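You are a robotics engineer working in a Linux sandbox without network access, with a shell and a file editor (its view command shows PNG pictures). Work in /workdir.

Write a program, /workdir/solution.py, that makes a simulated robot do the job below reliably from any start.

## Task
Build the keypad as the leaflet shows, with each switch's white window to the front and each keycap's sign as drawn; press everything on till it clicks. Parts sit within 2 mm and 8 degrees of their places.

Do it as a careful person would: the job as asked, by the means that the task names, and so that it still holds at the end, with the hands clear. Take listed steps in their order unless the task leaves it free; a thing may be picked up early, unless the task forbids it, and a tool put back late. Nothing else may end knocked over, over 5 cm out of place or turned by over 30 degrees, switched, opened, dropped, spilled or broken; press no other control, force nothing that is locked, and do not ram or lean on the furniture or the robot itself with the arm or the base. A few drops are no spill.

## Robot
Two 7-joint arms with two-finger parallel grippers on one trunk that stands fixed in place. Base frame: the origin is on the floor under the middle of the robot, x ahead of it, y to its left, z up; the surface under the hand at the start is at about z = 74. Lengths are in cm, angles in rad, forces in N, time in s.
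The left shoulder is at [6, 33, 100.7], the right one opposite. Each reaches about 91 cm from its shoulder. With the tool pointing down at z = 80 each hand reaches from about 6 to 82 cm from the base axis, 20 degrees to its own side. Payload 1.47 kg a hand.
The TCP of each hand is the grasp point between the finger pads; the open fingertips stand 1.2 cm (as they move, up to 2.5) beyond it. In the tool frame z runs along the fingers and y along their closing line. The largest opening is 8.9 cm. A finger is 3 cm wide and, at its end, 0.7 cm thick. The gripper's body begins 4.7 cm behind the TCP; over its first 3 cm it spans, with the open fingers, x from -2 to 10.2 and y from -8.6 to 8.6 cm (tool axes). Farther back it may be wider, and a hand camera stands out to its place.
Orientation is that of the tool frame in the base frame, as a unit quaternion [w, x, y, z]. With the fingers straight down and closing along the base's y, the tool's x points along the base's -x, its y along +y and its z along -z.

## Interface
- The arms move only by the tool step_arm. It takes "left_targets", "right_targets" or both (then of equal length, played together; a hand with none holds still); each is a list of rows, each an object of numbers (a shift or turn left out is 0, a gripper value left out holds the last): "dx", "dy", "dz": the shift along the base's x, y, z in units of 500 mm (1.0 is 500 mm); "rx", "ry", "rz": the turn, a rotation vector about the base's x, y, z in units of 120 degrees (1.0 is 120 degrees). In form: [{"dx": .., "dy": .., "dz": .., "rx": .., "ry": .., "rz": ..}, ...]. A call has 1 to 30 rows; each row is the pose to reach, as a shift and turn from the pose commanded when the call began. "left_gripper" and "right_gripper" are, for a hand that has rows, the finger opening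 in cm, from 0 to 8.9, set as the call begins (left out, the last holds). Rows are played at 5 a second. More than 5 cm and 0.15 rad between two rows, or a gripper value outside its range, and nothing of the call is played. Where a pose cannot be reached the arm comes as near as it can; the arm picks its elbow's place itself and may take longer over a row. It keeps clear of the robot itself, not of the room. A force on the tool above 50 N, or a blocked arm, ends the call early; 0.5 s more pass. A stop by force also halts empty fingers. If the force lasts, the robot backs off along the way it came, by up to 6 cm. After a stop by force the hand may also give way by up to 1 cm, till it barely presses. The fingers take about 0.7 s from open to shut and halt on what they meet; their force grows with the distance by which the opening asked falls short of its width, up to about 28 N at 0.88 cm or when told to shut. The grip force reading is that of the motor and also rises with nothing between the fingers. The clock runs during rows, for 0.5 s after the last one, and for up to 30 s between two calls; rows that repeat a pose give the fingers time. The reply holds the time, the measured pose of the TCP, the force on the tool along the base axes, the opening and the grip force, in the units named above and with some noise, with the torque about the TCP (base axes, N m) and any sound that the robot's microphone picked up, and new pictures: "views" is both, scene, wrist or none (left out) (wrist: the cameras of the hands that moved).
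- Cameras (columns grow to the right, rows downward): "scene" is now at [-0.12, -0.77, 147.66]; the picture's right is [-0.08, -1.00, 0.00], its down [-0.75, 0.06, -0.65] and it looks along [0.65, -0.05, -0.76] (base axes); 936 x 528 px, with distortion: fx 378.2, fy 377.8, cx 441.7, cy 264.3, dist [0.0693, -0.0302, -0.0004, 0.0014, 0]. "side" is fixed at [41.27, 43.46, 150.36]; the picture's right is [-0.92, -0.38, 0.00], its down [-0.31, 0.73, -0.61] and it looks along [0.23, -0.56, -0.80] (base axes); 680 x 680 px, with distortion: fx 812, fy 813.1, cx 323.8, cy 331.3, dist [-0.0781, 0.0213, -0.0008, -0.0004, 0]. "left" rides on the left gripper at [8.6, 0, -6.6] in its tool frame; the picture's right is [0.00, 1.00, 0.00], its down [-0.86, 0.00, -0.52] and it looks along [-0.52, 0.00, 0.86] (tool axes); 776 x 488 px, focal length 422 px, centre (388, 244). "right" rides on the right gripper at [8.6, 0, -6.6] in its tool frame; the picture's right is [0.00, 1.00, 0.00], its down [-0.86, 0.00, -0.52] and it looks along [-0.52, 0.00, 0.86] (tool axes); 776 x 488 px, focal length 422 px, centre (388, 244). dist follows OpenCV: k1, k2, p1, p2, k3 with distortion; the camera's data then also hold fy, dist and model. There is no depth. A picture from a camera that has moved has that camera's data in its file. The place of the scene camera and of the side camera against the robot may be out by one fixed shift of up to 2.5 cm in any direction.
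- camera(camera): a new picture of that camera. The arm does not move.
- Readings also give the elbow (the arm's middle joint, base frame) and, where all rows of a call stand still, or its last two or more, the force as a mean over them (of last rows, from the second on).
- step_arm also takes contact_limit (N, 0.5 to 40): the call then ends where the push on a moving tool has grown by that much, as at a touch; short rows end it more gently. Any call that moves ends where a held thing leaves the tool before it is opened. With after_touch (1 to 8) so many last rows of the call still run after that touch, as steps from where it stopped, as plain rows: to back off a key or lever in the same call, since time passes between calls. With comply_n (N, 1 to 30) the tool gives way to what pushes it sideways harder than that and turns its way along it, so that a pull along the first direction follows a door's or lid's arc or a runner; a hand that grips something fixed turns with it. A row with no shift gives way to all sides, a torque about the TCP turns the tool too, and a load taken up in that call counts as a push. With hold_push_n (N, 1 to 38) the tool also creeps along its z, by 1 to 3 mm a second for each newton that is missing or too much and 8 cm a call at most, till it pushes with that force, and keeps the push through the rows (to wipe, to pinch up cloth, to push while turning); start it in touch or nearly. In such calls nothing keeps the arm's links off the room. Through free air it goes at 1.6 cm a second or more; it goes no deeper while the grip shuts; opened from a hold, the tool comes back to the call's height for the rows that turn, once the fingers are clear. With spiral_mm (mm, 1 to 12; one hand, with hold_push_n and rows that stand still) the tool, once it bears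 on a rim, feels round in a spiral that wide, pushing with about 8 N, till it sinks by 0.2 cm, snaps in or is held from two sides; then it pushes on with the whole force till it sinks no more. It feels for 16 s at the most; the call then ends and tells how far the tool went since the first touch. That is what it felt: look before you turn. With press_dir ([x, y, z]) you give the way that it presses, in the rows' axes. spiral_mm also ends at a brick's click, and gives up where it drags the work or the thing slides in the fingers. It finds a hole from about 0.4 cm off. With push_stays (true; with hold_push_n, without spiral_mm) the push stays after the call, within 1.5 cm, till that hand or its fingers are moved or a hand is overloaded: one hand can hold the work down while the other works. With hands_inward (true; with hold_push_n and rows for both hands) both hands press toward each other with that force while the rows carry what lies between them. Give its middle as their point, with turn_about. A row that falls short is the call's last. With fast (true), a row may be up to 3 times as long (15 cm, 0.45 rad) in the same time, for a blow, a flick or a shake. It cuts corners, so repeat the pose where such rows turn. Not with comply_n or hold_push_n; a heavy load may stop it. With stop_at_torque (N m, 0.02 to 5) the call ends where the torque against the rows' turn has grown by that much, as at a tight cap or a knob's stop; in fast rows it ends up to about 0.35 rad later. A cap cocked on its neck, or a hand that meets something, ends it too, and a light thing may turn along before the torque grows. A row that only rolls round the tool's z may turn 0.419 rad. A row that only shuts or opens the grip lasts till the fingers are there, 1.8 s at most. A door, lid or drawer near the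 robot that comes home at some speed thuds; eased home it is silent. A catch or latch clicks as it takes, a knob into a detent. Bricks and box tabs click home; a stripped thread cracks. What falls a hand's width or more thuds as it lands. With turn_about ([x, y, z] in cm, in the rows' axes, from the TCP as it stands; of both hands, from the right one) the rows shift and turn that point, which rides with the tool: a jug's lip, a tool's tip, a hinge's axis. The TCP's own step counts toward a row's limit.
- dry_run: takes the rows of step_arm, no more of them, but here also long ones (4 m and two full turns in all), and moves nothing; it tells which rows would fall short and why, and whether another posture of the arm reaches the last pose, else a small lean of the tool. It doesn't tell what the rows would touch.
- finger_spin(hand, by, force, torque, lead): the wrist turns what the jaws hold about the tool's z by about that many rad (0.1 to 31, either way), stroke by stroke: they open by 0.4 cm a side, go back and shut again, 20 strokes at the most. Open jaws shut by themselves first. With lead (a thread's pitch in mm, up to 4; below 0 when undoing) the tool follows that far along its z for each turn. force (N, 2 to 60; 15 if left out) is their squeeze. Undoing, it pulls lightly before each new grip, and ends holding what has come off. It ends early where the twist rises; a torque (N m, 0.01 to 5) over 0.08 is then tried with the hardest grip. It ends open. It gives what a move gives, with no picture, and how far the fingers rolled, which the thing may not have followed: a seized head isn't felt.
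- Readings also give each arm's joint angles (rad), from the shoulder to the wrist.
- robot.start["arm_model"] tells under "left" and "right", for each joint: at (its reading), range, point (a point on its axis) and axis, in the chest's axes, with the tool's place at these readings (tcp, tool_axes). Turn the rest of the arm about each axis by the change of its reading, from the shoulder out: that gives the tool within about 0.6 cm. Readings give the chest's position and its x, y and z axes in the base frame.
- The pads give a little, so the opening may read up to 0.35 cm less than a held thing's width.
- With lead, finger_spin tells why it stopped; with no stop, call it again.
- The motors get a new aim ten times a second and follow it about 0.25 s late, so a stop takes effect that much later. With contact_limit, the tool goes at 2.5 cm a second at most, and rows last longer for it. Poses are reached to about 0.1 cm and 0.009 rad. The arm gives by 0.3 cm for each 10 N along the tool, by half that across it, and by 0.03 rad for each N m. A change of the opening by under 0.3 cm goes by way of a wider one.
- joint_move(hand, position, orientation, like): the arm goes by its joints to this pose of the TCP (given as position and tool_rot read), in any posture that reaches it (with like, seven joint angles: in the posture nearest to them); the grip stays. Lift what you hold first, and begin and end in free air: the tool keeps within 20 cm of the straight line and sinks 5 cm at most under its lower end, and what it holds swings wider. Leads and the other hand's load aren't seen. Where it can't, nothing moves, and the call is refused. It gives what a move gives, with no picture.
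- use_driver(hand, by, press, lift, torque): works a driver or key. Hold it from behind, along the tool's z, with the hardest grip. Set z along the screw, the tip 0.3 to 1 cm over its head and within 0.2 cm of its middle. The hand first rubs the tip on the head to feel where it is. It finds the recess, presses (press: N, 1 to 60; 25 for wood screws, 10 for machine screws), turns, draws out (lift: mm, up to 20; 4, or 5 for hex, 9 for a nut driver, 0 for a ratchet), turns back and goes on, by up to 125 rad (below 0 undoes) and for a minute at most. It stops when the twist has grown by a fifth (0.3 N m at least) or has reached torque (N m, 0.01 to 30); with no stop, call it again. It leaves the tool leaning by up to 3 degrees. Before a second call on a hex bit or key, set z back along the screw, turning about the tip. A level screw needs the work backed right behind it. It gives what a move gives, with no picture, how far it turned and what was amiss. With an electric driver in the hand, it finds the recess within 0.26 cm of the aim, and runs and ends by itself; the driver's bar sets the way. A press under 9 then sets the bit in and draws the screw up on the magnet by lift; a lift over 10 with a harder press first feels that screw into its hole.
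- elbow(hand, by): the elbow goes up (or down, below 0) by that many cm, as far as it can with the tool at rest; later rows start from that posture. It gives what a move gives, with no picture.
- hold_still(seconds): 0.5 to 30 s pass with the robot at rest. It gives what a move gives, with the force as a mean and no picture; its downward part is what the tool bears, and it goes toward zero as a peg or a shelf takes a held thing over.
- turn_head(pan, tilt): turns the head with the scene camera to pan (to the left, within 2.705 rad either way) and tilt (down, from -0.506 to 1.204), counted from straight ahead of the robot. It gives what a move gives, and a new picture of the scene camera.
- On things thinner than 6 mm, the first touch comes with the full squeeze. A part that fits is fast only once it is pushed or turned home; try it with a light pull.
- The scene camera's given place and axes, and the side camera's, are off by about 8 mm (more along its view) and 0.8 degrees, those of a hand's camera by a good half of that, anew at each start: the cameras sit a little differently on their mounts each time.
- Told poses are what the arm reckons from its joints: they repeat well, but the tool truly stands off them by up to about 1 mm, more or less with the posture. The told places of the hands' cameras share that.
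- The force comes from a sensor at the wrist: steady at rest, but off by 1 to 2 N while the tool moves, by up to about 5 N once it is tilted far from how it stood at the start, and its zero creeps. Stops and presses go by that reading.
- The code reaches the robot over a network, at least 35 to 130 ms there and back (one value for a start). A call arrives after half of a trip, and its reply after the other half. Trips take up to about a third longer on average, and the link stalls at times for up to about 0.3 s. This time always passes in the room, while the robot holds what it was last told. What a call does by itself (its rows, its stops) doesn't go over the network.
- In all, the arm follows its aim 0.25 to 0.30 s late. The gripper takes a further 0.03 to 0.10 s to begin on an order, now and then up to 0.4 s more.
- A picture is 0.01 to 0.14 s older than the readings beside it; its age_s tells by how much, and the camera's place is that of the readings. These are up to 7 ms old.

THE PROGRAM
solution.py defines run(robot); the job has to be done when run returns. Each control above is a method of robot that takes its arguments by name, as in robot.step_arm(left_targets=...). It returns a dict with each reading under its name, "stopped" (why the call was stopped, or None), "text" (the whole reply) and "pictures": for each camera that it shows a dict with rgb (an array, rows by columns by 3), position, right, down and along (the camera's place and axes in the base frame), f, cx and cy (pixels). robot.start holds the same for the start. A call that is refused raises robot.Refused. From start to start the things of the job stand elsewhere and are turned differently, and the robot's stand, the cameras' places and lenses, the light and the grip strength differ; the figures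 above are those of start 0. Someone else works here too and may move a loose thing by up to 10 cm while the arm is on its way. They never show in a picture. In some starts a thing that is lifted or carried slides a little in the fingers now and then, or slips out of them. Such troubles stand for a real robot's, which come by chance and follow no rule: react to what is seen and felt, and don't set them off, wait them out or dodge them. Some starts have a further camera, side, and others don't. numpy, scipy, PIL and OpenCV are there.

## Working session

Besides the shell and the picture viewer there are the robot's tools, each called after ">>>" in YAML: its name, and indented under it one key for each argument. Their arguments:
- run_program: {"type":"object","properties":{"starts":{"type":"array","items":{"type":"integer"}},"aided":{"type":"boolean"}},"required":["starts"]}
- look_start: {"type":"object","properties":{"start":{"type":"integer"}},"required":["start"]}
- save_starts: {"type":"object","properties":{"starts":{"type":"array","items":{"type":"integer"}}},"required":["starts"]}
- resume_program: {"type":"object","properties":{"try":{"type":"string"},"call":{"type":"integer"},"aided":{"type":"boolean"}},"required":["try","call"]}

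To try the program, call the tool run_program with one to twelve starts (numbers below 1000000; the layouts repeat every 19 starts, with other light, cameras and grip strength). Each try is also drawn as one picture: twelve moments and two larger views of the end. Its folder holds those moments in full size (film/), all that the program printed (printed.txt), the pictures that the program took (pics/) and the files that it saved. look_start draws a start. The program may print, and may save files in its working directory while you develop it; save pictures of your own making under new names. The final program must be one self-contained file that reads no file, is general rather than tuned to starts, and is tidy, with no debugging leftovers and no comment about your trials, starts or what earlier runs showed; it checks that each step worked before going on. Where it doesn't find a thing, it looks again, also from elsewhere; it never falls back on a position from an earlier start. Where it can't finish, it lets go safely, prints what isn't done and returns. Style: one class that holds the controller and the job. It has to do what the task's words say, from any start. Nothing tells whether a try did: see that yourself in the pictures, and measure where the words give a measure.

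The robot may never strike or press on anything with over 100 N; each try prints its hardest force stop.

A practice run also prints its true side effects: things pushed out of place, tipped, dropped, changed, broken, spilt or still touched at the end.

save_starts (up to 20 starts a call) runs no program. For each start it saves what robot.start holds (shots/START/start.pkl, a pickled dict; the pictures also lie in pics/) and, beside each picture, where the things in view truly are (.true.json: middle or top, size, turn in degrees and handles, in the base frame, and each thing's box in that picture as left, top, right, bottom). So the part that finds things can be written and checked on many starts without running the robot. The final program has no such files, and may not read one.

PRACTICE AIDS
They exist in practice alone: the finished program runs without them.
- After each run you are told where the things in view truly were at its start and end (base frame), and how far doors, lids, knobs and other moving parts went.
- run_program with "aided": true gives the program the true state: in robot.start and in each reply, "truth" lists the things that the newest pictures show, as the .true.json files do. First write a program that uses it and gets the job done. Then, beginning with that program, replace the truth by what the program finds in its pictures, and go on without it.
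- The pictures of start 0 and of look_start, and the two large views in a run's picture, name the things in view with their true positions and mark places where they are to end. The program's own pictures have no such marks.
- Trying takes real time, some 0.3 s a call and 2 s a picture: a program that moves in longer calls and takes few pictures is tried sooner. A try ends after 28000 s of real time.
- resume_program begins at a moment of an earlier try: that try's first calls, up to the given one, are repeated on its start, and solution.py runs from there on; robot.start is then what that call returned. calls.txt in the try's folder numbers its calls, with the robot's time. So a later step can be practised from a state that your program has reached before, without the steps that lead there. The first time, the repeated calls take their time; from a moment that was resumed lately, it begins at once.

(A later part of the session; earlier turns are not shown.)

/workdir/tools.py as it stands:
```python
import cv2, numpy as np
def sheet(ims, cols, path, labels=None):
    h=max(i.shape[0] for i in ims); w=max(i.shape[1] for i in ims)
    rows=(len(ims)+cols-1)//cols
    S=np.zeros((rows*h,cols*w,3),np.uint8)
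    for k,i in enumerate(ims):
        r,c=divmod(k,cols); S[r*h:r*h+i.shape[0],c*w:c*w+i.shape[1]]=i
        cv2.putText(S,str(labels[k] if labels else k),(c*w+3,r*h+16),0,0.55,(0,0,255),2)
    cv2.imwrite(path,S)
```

View /workdir/v/a.png

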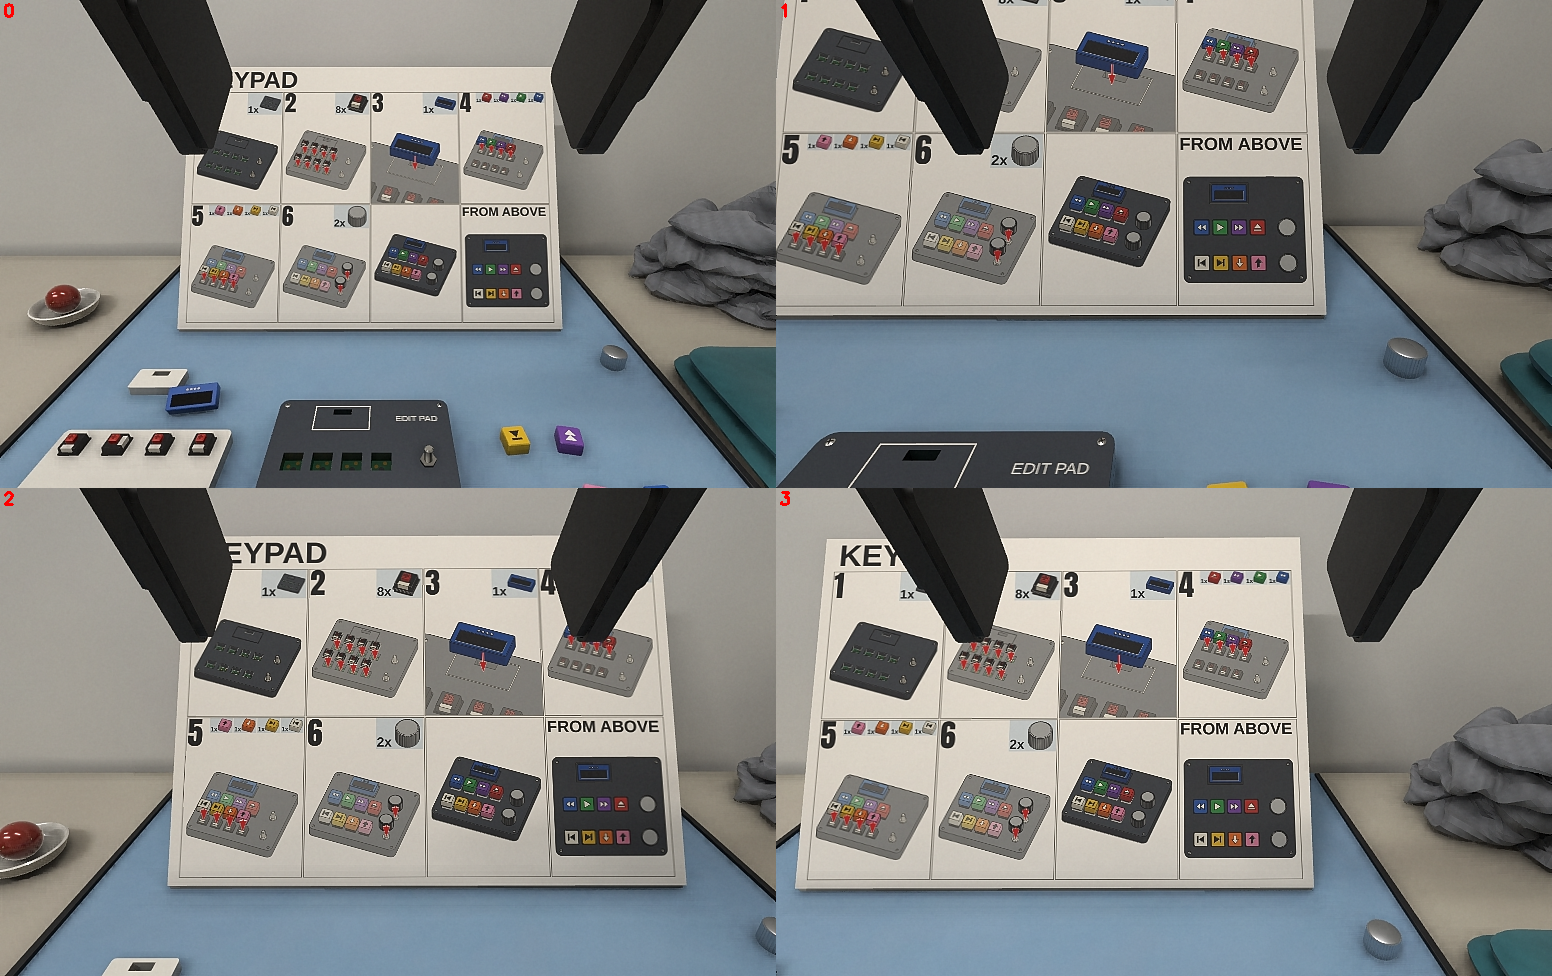

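View /workdir/v/b.png

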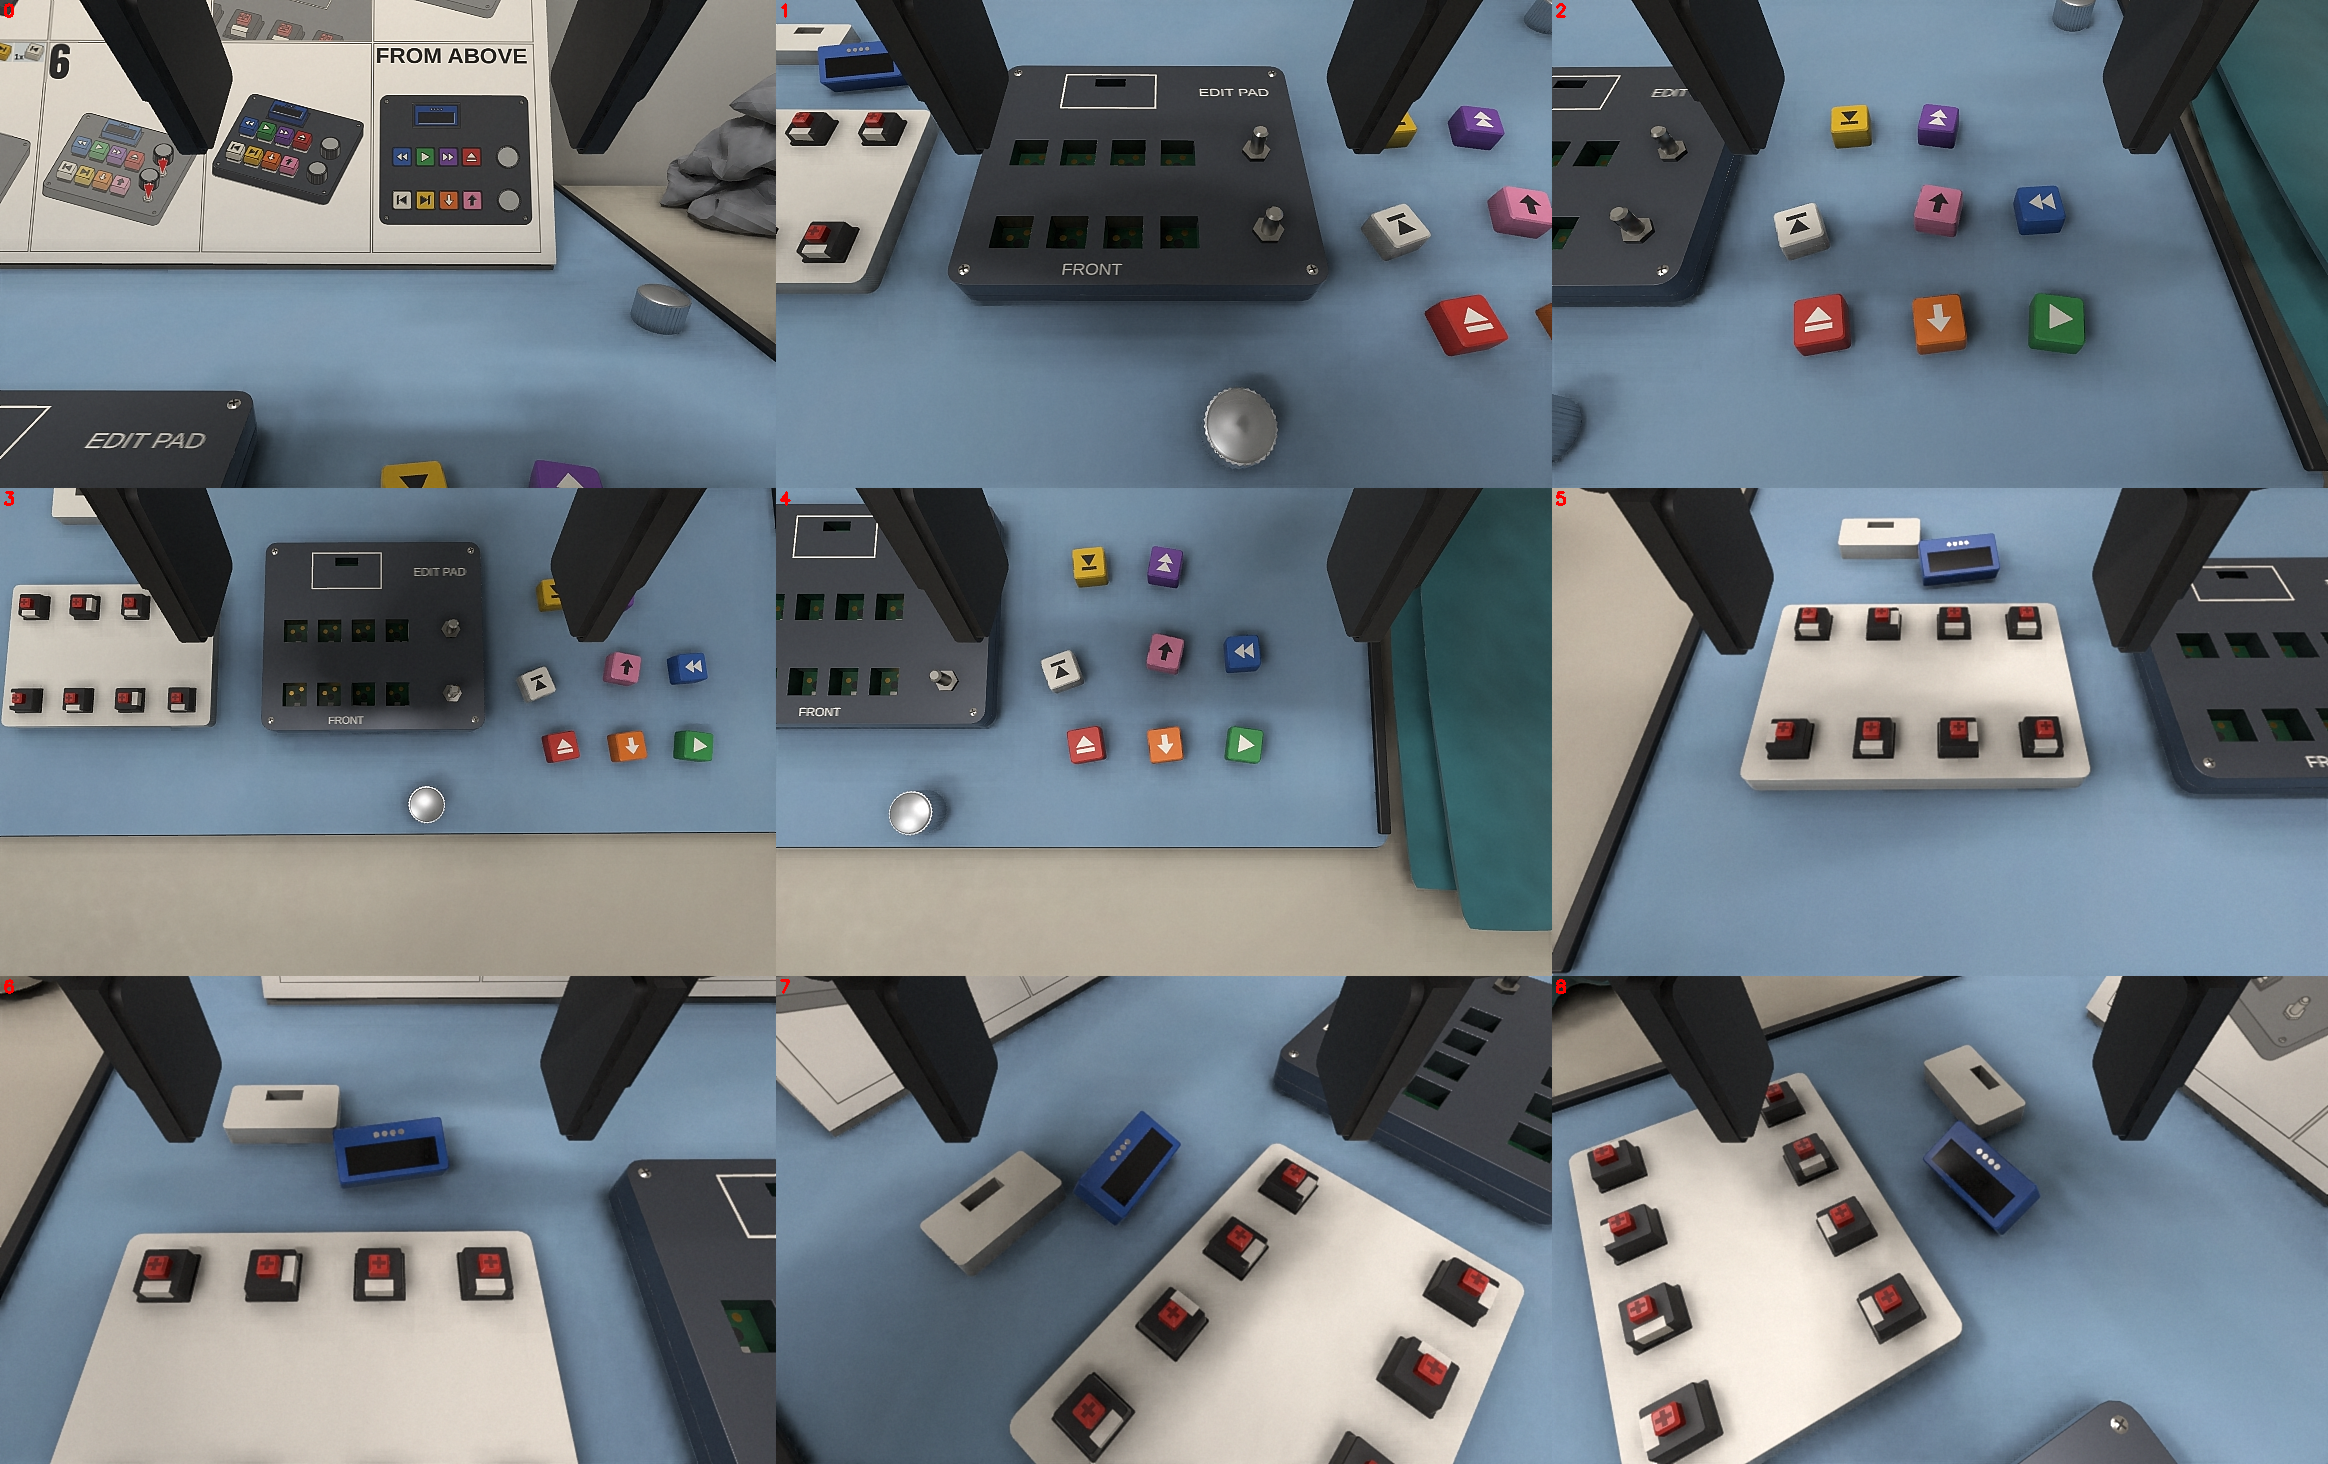

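```bash
cd /workdir
cat > kin.py <<'E'
import numpy as np, pickle
from scipy.spatial.transform import Rotation as Rot
from scipy.optimize import least_squares
from lib import *
S=pickle.load(open('/workdir/shots/0/start.pkl','rb'))
def fk(h,q,frames=False):
    m=S['arm_model'][h]; R=np.eye(3); t=np.zeros(3); pts=[]
    for a,p,ax,qq in zip(m['at'],m['point'],m['axis'],q):
        p=np.array(p); ax=np.array(ax)/np.linalg.norm(ax)
        pts.append(R@p+t+[0,0,100.7])
        r=Rot.from_rotvec(ax*(qq-a)).as_matrix()
        t=t+R@(p-r@p); R=R@r
    P=R@np.array(m['tcp'])+t+[0,0,100.7]; RR=R@np.array(m['tool_axes']).T
    return (P,RR,pts) if frames else (P,RR)
if __name__=='__main__':
    for h in('left','right'):
        print(h,S['arm_model'][h]['range'])
        P,R,pts=fk(h,np.zeros(7),True); print(np.round(pts,2),P.round(2),R.round(2))
        for q4 in np.arange(0,1.5,0.1):
            q=np.zeros(7); q[3]=q4; P,R,pts=fk(h,q,True); print(round(q4,1),np.linalg.norm(pts[4]-pts[0]).round(2),end=' | ')
        print()
    print(fk('left',[-0.464, 1.356, 1.463, 1.417, -1.337, 1.497, -1.164]))
    print(fk('right',[0.744, 0.529, -0.251, 1.745, 0.159, 0.89, -2.717]))
E
python3 kin.py; grep -n -A3 "right_position: \[5[06]" runs/003_start17/printed.txt | head -20
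python3 -c "
from tools import *
import pickle
S=pickle.load(open('runs/003_start17/shots.pkl','rb'))
def top(s,z,x0,x1,y0,y1,k):
    X,Y=np.meshgrid(np.arange(x1,x0,-1/k),np.arange(y1,y0,-1/k),indexing='ij')
    d=np.stack([X,Y,np.full_like(X,z)],-1)-s['position']
    w=d@s['along']; u=d@s['right']/w*s['f']+s['cx']; v=d@s['down']/w*s['f']+s['cy']
    return cv2.remap(s['rgb'][:,:,::-1].copy(),u.astype('f4'),v.astype('f4'),cv2.INTER_CUBIC)
a=top(S[5],76.7,51,67,-13,6,45); b=top(S[7],76.7,51,67,-13,6,45)
g=lambda i:(255*(i/255.)**0.6).astype('u1')
sheet([g(a),g(b)],2,'v/a.png')
"
```

```text
left [[-3.05433, 3.05433], [-2.02458, 2.05949], [-3.05433, 3.05433], [-0.05236, 3.15905], [-3.05433, 3.05433], [-1.65806, 3.10669], [-3.05433, 3.05433]]
[[  6.    33.   100.7 ]
 [  6.    33.   100.7 ]
 [  6.    33.   130.  ]
 [ 11.25  33.   130.  ]
 [  3.49  33.   164.25]
 [  3.49  33.   164.25]
 [ -4.11  33.   173.95]] [ -4.1   33.   188.93] [[-1. -0. -0.]
 [ 0. -1. -0.]
 [-0. -0.  1.]]
0.0 63.6 | 0.1 64.16 | 0.2 64.56 | 0.3 64.81 | 0.4 64.89 | 0.5 64.81 | 0.6 64.56 | 0.7 64.16 | 0.8 63.6 | 0.9 62.88 | 1.0 62.01 | 1.1 60.98 | 1.2 59.8 | 1.3 58.47 | 1.4 57.0 | 
right [[-3.05433, 3.05433], [-2.02458, 2.05949], [-3.05433, 3.05433], [-0.05236, 3.15905], [-3.05433, 3.05433], [-1.65806, 3.10669], [-3.05433, 3.05433]]
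[[  6.   -33.   100.7 ]
 [  6.   -33.   100.7 ]
 [  6.   -33.   130.  ]
 [ 11.25 -33.   130.  ]
 [  3.5  -33.   164.25]
 [  3.5  -33.   164.25]
 [ -4.1  -33.   173.95]] [ -4.11 -33.   188.93] [[-1. -0.  0.]
 [ 0. -1. -0.]
 [ 0. -0.  1.]]
0.0 63.6 | 0.1 64.16 | 0.2 64.56 | 0.3 64.81 | 0.4 64.89 | 0.5 64.8 | 0.6 64.56 | 0.7 64.16 | 0.8 63.6 | 0.9 62.88 | 1.0 62.01 | 1.1 60.98 | 1.2 59.8 | 1.3 58.47 | 1.4 57.0 | 
(array([64.99437116, 11.92386594, 81.05053642]), array([[-5.02084752e-01, -8.64816062e-01, -2.21185455e-03],
       [-8.64803708e-01,  5.02089457e-01, -4.64569623e-03],
       [ 5.12813153e-03, -4.19893306e-04, -9.99986788e-01]]))
(array([56.00783539, -3.8777669 , 83.05026324]), array([[-1.00000060e+00, -7.31294265e-04, -9.15500296e-04],
       [-7.28422545e-04,  9.99997615e-01, -3.34813955e-03],
       [ 9.21303215e-04, -3.34731484e-03, -9.99996186e-01]]))
32:right_position: [50.01, -5.02, 101.99]
33-right_tool_rot: [0.298, 0.0, 0.955, 0.0]
34-right_force: [-0.1, -0.7, -0.4]
35-right_moment: [0.09, -0.06, 0.07]
--
53:right_position: [56.03, -3.91, 83.06]
54-right_tool_rot: [0.0, -0.001, 1.0, -0.002]
55-right_force: [-0.1, -0.1, -0.2]
56-right_moment: [0.02, -0.02, 0.0]
```

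View /workdir/v/a.png

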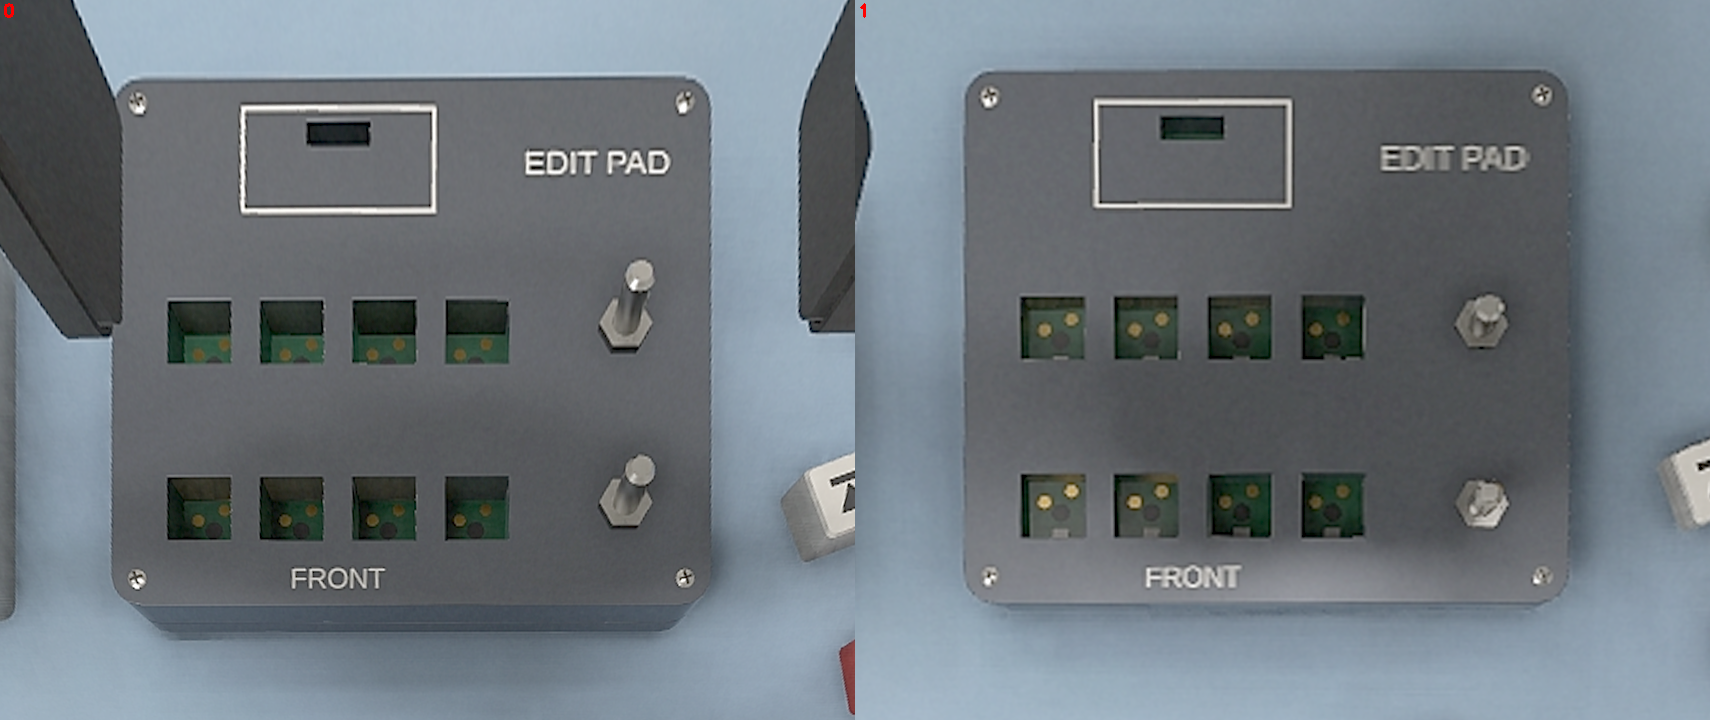

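```bash
cd /workdir; cat > lib.py <<'E'
import numpy as np, pickle, math
from scipy.spatial.transform import Rotation as Rot
DOWN=np.array([[-1.,0,0],[0,1,0],[0,0,-1]])
def rz(a): return Rot.from_euler('z',a,degrees=True).as_matrix()
def ry(a): return Rot.from_euler('y',a,degrees=True).as_matrix()
def rx(a): return Rot.from_euler('x',a,degrees=True).as_matrix()
def q2R(q): return Rot.from_quat([q[1],q[2],q[3],q[0]]).as_matrix()
def R2q(R):
    q=Rot.from_matrix(R).as_quat(); return [float(q[3]),float(q[0]),float(q[1]),float(q[2])]
def att(yaw,pitch=0,roll=0): return rz(yaw)@ry(pitch)@rx(roll)@DOWN
def yawof(R):
    y=math.degrees(math.atan2(-R[0,1],R[1,1])); return (y+45)%360-45
class B:
    def __init__(s,robot):
        s.r=robot; s.last=robot.start; s.n=0; s.shots=[]
    def pose(s,h): return np.array(s.last[h+'_position'],float), q2R(s.last[h+'_tool_rot'])
    def row(s,d,w):
        a=d/50; b=w/math.radians(120)
        return dict(dx=float(a[0]),dy=float(a[1]),dz=float(a[2]),rx=float(b[0]),ry=float(b[1]),rz=float(b[2]))
    def move(s,h,p,R=None,grip=None,step=4.0,astep=0.13,hold=1,**kw):
        if R is None: R=s.pose(h)[1]
        p=np.array(p,float)
        while True:
            p0,R0=s.pose(h); y0,y1=yawof(R0),yawof(R)
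            T0=rz(-y0)@R0; T1=rz(-y1)@R; w=Rot.from_matrix(T1@T0.T).as_rotvec()
            n=max(1,int(math.ceil(max(np.linalg.norm(p-p0)/step,math.hypot(np.linalg.norm(w),math.radians(y1-y0))/astep))))
            rows=[]
            for i in list(range(1,n+1))+[n]*hold:
                f=i/n; Ri=rz(y0+(y1-y0)*f)@Rot.from_rotvec(w*f).as_matrix()@T0
                rows.append(s.row((p-p0)*f,Rot.from_matrix(Ri@R0.T).as_rotvec()))
            m=30 if abs(y1-y0)<150 else 18
            a={h+'_targets':rows[:m]}
            if grip is not None: a[h+'_gripper']=grip
            s.last=s.r.step_arm(**a,**kw)
            if len(rows)<=m or s.last['stopped'] or 'out of reach' in s.last['text']: break
        s.notes()
        return s.last
    def notes(s):
        keys=('t:','left_','right_','chest','head pan','left joints','right joints')
        for l in s.last['text'].split('\n'):
            if not l.startswith(keys): print('   NOTE',l)
    def fine(s,h,p,R,n=2):
        for i in range(n):
            if np.linalg.norm(s.pose(h)[0]-p)<0.02: break
            s.move(h,p,R)
    def rel(s,h,d,n=1,hold=0,grip=None,**kw):
        rows=[s.row(np.array(d,float)*min(i,n)/n,np.zeros(3)) for i in range(1,n+hold+1)]
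        a={h+'_targets':rows}
        if grip is not None: a[h+'_gripper']=grip
        s.last=s.r.step_arm(**a,**kw); s.notes(); return s.last
    def st(s,h,tag=''):
        L=s.last; print(tag,'t',L['t'],'p',L[h+'_position'],'F',L[h+'_force'],'M',L[h+'_moment'],'w',L[h+'_gripper_width'],'g',L[h+'_grasp_force'],'stop',L['stopped'])
    def shot(s,cam,tag=''):
        r=s.r.camera(camera=cam)
        p=r['pictures'][cam]
        d=dict(p); d['cam']=cam; d['tag']=tag; d['read']={k:v for k,v in s.last.items() if k not in('pictures','text')}
        s.shots.append(d); return d
    def save(s): pickle.dump(s.shots,open('shots.pkl','wb'))
E
cat > solution.py <<'E'
import sys,os
sys.path.insert(0,'/workdir')
from lib import *
def look(b,h,c,dist,yaw,pitch,roll=0,tag='body',off=0):
    R=att(yaw,pitch,roll); al=R@np.array([-0.516,0,0.856])
    cam=np.array(c)-al*dist-R@np.array([-0.856,0,-0.516])*off
    p=cam-R@np.array([8.6,0,-6.6])
    b.move(h,p,R,hold=2); b.shot(h,tag); print(np.round(p,2),b.pose(h)[0],b.last[h+'_joint angles'])
def run(robot):
    b=B(robot)
    park={'left':[36,35,105],'right':[36,-35,105]}
    b.move('left',park['left'],DOWN)
    c=[59.4,-3.1,76.7]
    for h in('right','left'):
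        for d,y,p,r in[(17,0,0,0),(16,0,25,0),(24,0,10,0),(17,0,-15,0),(17,45,10,10),(17,90,0,0),(16,90,20,0),(20,135,10,-10),(18,180,15,0),(17,225,0,0),(17,270,0,0),(16,270,20,0)]:
            look(b,h,c,d,y,p,r)
        R=att(90)
        if h=='right':
            b.move(h,[57.7,-3,84],att(90),grip=0)
            b.shot(h,'closed')
            b.move(h,[57.7,-3,80],att(90)); b.st(h)
            b.rel(h,[0,0,-1.5],15,contact_limit=3); b.st(h,'plate'); b.rel(h,[0,0,0],1,3); b.st(h,'plate')
            b.rel(h,[0,0,-0.2],2,3); b.st(h,'plate'); b.shot(h,'touch')
            b.move(h,[57.7,-3,84],att(90))
            b.move(h,[50.5,0,84],att(90));b.move(h,[50.5,0,78],att(90))
            b.rel(h,[0,0,-1.5],15,contact_limit=3); b.st(h,'mat'); b.rel(h,[0,0,0],1,3); b.st(h,'mat')
            b.move(h,[50.5,0,88],att(90))
        else:
            b.move(h,[58.7,13,84],att(90),grip=0)
            b.shot(h,'closed')
            b.move(h,[58.7,13,79.2],att(90)); b.st(h)
            b.rel(h,[0,0,-1.5],15,contact_limit=3); b.st(h,'tray'); b.rel(h,[0,0,0],1,3); b.st(h,'tray')
            b.move(h,[58.7,13,88],att(90))
        b.move(h,park[h],DOWN,grip=8.9)
    # fingers of the left seen by the right camera
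    b.move('left',[52,2,88],att(0))
    R=att(90,-50); al=R@np.array([-0.516,0,0.856])
    p=np.array([52,2,87])-al*24-R@np.array([8.6,0,-6.6]); print(p)
    b.move('right',p+[0,-8,6],R); b.move('right',p,R); b.st('right')
    for g in(8.9,4.5,2.0,0):
        b.move('left',[52,2,88],att(0),grip=g,hold=6); b.st('left'); b.shot('right','fing0'); b.shot('left','own')
    b.move('left',[52,2,88],att(270),grip=8.9)
    for g in(8.9,6.5,4.5,3.0,2.0,1.4,0):
        b.move('left',[52,2,88],att(270),grip=g,hold=6); b.st('left'); b.shot('right','fing90')
    b.shot('side','side')
    b.save()
E
```

```text
(no output)
```

>>> run_program:
  starts: [17]

```text
start 17: the program ran to its end; ended at 124 s after 103 calls; force stops 0; side effects: none; picture: runs/004_start17/film.png
truly, at the start (base frame, cm): key switch middle [61.7, 18.5, 75.8], turned -90.0 degrees; key switch middle [61.7, 15.3, 75.8], turned 0.0 degrees; key switch middle [61.7, 12.1, 75.8], turned -90.0 degrees; key switch middle [61.7, 8.9, 75.8], turned -90.0 degrees; key switch middle [55.7, 18.5, 75.8], turned -180.0 degrees; key switch middle [55.7, 15.3, 75.8], turned -90.0 degrees; key switch middle [55.7, 12.1, 75.8], turned 0.0 degrees; key switch middle [55.7, 8.9, 75.8], turned -90.0 degrees; blue screen middle [66.9, 11.8, 75.3], turned -81.0 degrees; blue keycap middle [57.7, -23.2, 75.2], turned -86.0 degrees; green keycap middle [52.7, -23.2, 75.2], turned -98.0 degrees; purple keycap middle [62.7, -19.0, 75.2], turned -10.0 degrees; red keycap middle [52.7, -14.8, 75.2], turned -80.0 degrees; white keycap middle [56.7, -13.4, 75.2], turned -160.0 degrees; yellow keycap middle [62.7, -14.8, 75.2], turned -174.0 degrees; orange keycap middle [52.7, -19.0, 75.2], turned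 -83.0 degrees
truly, at the end (base frame, cm): key switch middle [61.7, 18.5, 75.8], turned -90.0 degrees; key switch middle [61.7, 15.3, 75.8], turned 0.0 degrees; key switch middle [61.7, 12.1, 75.8], turned -90.0 degrees; key switch middle [61.7, 8.9, 75.8], turned -90.0 degrees; key switch middle [55.7, 18.5, 75.8], turned -180.0 degrees; key switch middle [55.7, 15.3, 75.8], turned -90.0 degrees; key switch middle [55.7, 12.1, 75.8], turned 0.0 degrees; key switch middle [55.7, 8.9, 75.8], turned -90.0 degrees; blue screen middle [66.9, 11.8, 75.3], turned -81.0 degrees; blue keycap middle [57.7, -23.2, 75.2], turned -86.0 degrees; green keycap middle [52.7, -23.2, 75.2], turned -98.0 degrees; purple keycap middle [62.7, -19.0, 75.2], turned -10.0 degrees; red keycap middle [52.7, -14.8, 75.2], turned -80.0 degrees; white keycap middle [56.7, -13.4, 75.2], turned -160.0 degrees; yellow keycap middle [62.7, -14.8, 75.2], turned -174.0 degrees; orange keycap middle [52.7, -19.0, 75.2], turned -83.0 degrees
-0.878, 1.639, 0.534, 0.834, -0.419]
[57.78 -3.1  85.39] [57.82 -3.14 85.35] [1.447, 0.819, -1.0, 1.691, 0.7, 0.824, 0.243]
[59.52 -2.98 84.65] [59.48 -2.94 84.65] [1.206, 0.977, -0.991, 1.326, 0.819, 1.258, 0.967]
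[59.4  -2.93 84.65] [59.4  -2.92 84.72] [1.246, 1.038, -1.094, 1.314, 0.909, 1.314, 1.728]
[59.4  -5.85 83.25] [59.4  -5.8  83.21] [1.018, 1.314, -1.07, 0.623, 0.707, 1.669, 2.042]
 t 75.2 p [58.7, 13.06, 79.16] F [0.2, -0.1, -0.1] M [0.0, 0.04, 0.0] w 0.0 g 20.9 stop None
   NOTE stopped in row 12 (left hand): the force on the tool changed by as much as was asked; the commanded pose now lies on the row's line, as far along as the tool got
tray t 78.3 p [58.74, 13.03, 78.12] F [-0.3, 0.1, 0.6] M [-0.02, 0.03, 0.0] w 0.0 g 20.5 stop stopped in row 12 (left hand): the force on the tool changed by as much as was asked; the commanded pose now lies on the row's line, as far along as the tool got
tray t 79.7 p [58.74, 13.04, 78.12] F [0.1, -0.1, 0.2] M [0.0, 0.02, 0.0] w 0.0 g 20.7 stop None
[ 52.         -11.11403203  93.06431826]
   NOTE right hand out of reach, approached as far as the arm can: row 10 (row 10: joint 2, 7 at its end (1 is at the shoulder); short by 1.7 cm and 0.14 rad)
   NOTE right hand out of reach, approached as far as the arm can: row 1 (row 1: joint 2, 7 at its end (1 is at the shoulder); short by 3.1 cm and 0.122 rad)
 t 91.0 p [46.28, -24.37, 101.15] F [0.1, -0.7, 0.0] M [0.09, 0.02, 0.03] w 8.89 g 0.2 stop None
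 t 93.0 p [52.0, 1.98, 87.98] F [0.1, 0.0, 0.0] M [-0.01, 0.03, -0.01] w 8.89 g 0.0 stop None
 t 95.2 p [51.99, 1.98, 88.1] F [0.0, 0.0, 0.0] M [0.0, 0.0, 0.0] w 4.47 g 0.2 stop None
 t 97.5 p [51.97, 2.03, 87.95] F [0.5, 0.2, 0.0] M [-0.03, 0.07, 0.0] w 2.0 g 0.1 stop None
 t 99.7 p [52.02, 1.99, 87.97] F [0.0, 0.0, 0.2] M [0.0, 0.0, -0.01] w 0.0 g 22.6 stop None
 t 110.8 p [51.95, 1.97, 87.93] F [0.0, -0.1, -0.1] M [0.01, 0.01, -0.01] w 8.89 g 0.1 stop None
 t 113.0 p [52.03, 1.97, 88.01] F [0.0, 0.2, 0.2] M [-0.04, 0.01, 0.0] w 6.47 g 0.0 stop None
 t 115.1 p [52.03, 1.97, 88.01] F [-0.1, 0.2, 0.0] M [-0.04, -0.02, -0.01] w 4.47 g 0.0 stop None
 t 117.2 p [51.91, 2.08, 88.02] F [0.1, 0.2, 0.0] M [-0.04, 0.02, 0.0] w 2.96 g 0.1 stop None
 t 119.3 p [52.04, 1.97, 88.01] F [0.1, 0.0, 0.0] M [0.0, 0.0, -0.01] w 1.95 g 0.0 stop None
 t 121.4 p [51.97, 1.98, 87.9] F [-0.1, 0.0, 0.0] M [0.0, -0.01, -0.01] w 1.35 g 0.1 stop None
 t 123.6 p [52.07, 2.01, 88.02] F [0.0, 0.1, 0.0] M [-0.02, 0.0, -0.01] w 0.0 g 22.3 stop None
```

```bash
cd /workdir; head -42 runs/004_start17/printed.txt | cut -c1-230; python3 -c "
from tools import *
import pickle
S=pickle.load(open('runs/004_start17/shots.pkl','rb'))
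print([(i,s['cam'],s['tag']) for i,s in enumerate(S)][24:])
g=lambda i:(255*(i/255.)**0.7).astype('u1')
ims=[g(cv2.rotate(s['rgb'][:,:,::-1].copy(),cv2.ROTATE_180)) for s in S]
ii=[12,13,27,30,32,35,39,41]
sheet([cv2.resize(ims[i],None,fx=0.65,fy=0.65,interpolation=cv2.INTER_AREA) for i in ii],4,'v/a.png',ii)
"
```

```text
[59.23 -3.1  84.65] [59.25 -3.09 84.66] [1.131, 0.778, -0.836, 1.541, 0.623, 1.105, -2.991]
   NOTE right hand out of reach, approached as far as the arm can: row 4 (row 4: the arm is stretched; short by 0.7 cm and 0.07 rad)
[62.71 -3.1  82.99] [62.05 -3.14 83.26] [0.592, 1.227, -0.6, 0.55, 0.667, 1.796, -2.841]
[58.09 -3.1  91.09] [58.   -3.11 91.04] [0.991, 0.778, -0.799, 1.269, 0.585, 1.487, -2.946]
[57.18 -3.1  84.34] [57.3  -3.08 84.33] [1.309, 0.592, -0.819, 1.911, 0.461, 0.628, -2.866]
[61.22 -3.23 84.44] [61.24 -3.26 84.52] [-0.084, 1.213, 1.218, 1.021, -0.897, 1.632, -3.061]
   NOTE right hand out of reach, approached as far as the arm can: row 2 (row 2: joint 7 at its end (1 is at the shoulder); short by 0.2 cm and 0.105 rad)
[59.4  -3.27 84.65] [60.91 -3.33 84.52] [-0.112, 1.564, 1.85, 1.056, -1.538, 1.955, -3.065]
   NOTE right hand out of reach, approached as far as the arm can: row 1 (row 1: joint 7 at its end (1 is at the shoulder); short by 0.6 cm and 0.122 rad)
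[59.4  -0.35 83.25] [60.9  -3.29 84.5 ] [-0.119, 1.564, 1.847, 1.07, -1.539, 1.95, -3.06]
   NOTE right hand out of reach, approached as far as the arm can: row 1 (row 1: joint 7 at its end (1 is at the shoulder); short by 0.3 cm and 0.122 rad)
[58.03 -4.32 87.2 ] [60.89 -3.29 84.51] [-0.119, 1.564, 1.847, 1.07, -1.539, 1.95, -3.06]
   NOTE right hand out of reach, approached as far as the arm can: row 1 (row 1: joint 7 at its end (1 is at the shoulder); short by 0.2 cm and 0.122 rad)
[57.78 -3.1  85.39] [60.89 -3.29 84.51] [-0.119, 1.564, 1.847, 1.07, -1.539, 1.95, -3.06]
   NOTE right hand out of reach, approached as far as the arm can: row 1 (row 1: joint 7 at its end (1 is at the shoulder); short by 0.1 cm and 0.122 rad)
[59.52 -2.98 84.65] [60.89 -3.29 84.51] [-0.119, 1.564, 1.847, 1.07, -1.539, 1.95, -3.06]
   NOTE right hand out of reach, approached as far as the arm can: row 1 (row 1: joint 7 at its end (1 is at the shoulder); short by 0.1 cm and 0.122 rad)
[59.4  -2.93 84.65] [60.89 -3.29 84.51] [-0.119, 1.564, 1.847, 1.07, -1.539, 1.95, -3.06]
   NOTE right hand out of reach, approached as far as the arm can: row 1 (row 1: joint 7 at its end (1 is at the shoulder); short by 0.1 cm and 0.122 rad)
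[59.4  -5.85 83.25] [60.89 -3.29 84.51] [-0.119, 1.564, 1.847, 1.07, -1.539, 1.95, -3.06]
   NOTE right hand out of reach, approached as far as the arm can: row 1 (row 1: joint 7 at its end (1 is at the shoulder); short by 0.5 cm and 0.105 rad)
   NOTE right hand out of reach, approached as far as the arm can: row 1 (row 1: joint 7 at its end (1 is at the shoulder); short by 0.8 cm and 0.105 rad)
 t 21.5 p [60.81, -3.41, 84.37] F [0.1, -0.1, -0.2] M [0.01, 0.01, -0.01] w 0.0 g 20.3 stop None
plate t 25.1 p [60.82, -3.38, 82.94] F [0.1, 0.1, 0.3] M [-0.01, 0.01, 0.0] w 0.0 g 20.1 stop None
plate t 26.6 p [60.82, -3.38, 82.96] F [0.2, -0.1, 0.1] M [0.02, 0.03, -0.01] w 0.0 g 19.8 stop None
plate t 28.3 p [60.8, -3.39, 82.69] F [0.0, -0.1, 0.0] M [0.01, 0.01, 0.0] w 0.0 g 20.3 stop None
   NOTE right hand out of reach, approached as far as the arm can: row 1 (row 1: joint 7 at its end (1 is at the shoulder); short by 0.5 cm and 0.105 rad)
   NOTE right hand out of reach, approached as far as the arm can: row 1 (row 1: joint 7 at its end (1 is at the shoulder); short by 1.5 cm and 0.105 rad)
   NOTE right hand out of reach, approached as far as the arm can: row 1 (row 1: joint 7 at its end (1 is at the shoulder); short by 1.6 cm and 0.105 rad)
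mat t 34.4 p [60.23, -3.24, 81.13] F [0.2, -0.3, 0.0] M [0.03, 0.03, -0.01] w 0.0 g 20.5 stop None
mat t 35.9 p [60.22, -3.24, 81.14] F [0.1, -0.2, 0.0] M [0.03, 0.02, -0.01] w 0.0 g 19.8 stop None
   NOTE right hand out of reach, approached as far as the arm can: row 1 (row 1: joint 7 at its end (1 is at the shoulder); short by 1.8 cm and 0.105 rad)
[59.23 -3.1  84.65] [59.18 -3.08 84.57] [0.983, 0.791, -0.562, 1.363, 0.436, 1.114, -2.779]
   NOTE left hand out of reach, approached as far as the arm can: row 3 (row 3: the arm is stretched; short by 0.6 cm and 0.052 rad)
[62.71 -3.1  82.99] [61.38 -3.03 83.66] [0.599, 1.265, -0.365, 0.414, 0.468, 1.731, -2.686]
[58.09 -3.1  91.09] [58.03 -3.11 91.06] [0.754, 0.806, -0.332, 1.038, 0.323, 1.492, -2.691]
[57.18 -3.1  84.34] [57.23 -3.05 84.39] [1.049, 0.569, -0.452, 1.768, 0.117, 0.644, -2.545]
[61.22 -3.23 84.44] [61.18 -3.28 84.42] [0.651, 1.127, -0.344, 0.654, 0.421, 1.613, -1.937]
[59.4  -3.27 84.65] [59.43 -3.24 84.63] [1.007, 0.813, -0.607, 1.346, 0.48, 1.127, -1.229]
[59.4  -0.35 83.25] [59.38 -0.33 83.35] [0.871, 0.648, -0.489, 1.653, 0.794, 0.894, -1.593]
[58.03 -4.32 87.2 ] [58.02 -4.36 87.13] [1.356, 0.737, -0.878, 1.639, 0.534, 0.834, -0.419]
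[57.78 -3.1  85.39] [57.82 -3.14 85.35] [1.447, 0.819, -1.0, 1.691, 0.7, 0.824, 0.243]
[(24, 'left', 'body'), (25, 'left', 'body'), (26, 'left', 'closed'), (27, 'right', 'fing0'), (28, 'left', 'own'), (29, 'right', 'fing0'), (30, 'left', 'own'), (31, 'right', 'fing0'), (32, 'left', 'own'), (33, 'right', 'fing0'), (34, 'left', 'own'), (35, 'right', 'fing90'), (36, 'right', 'fing90'), (37, 'right', 'fing90'), (38, 'right', 'fing90'), (39, 'right', 'fing90'), (40, 'right', 'fing90'), (41, 'right', 'fing90'), (42, 'side', 'side')]
```

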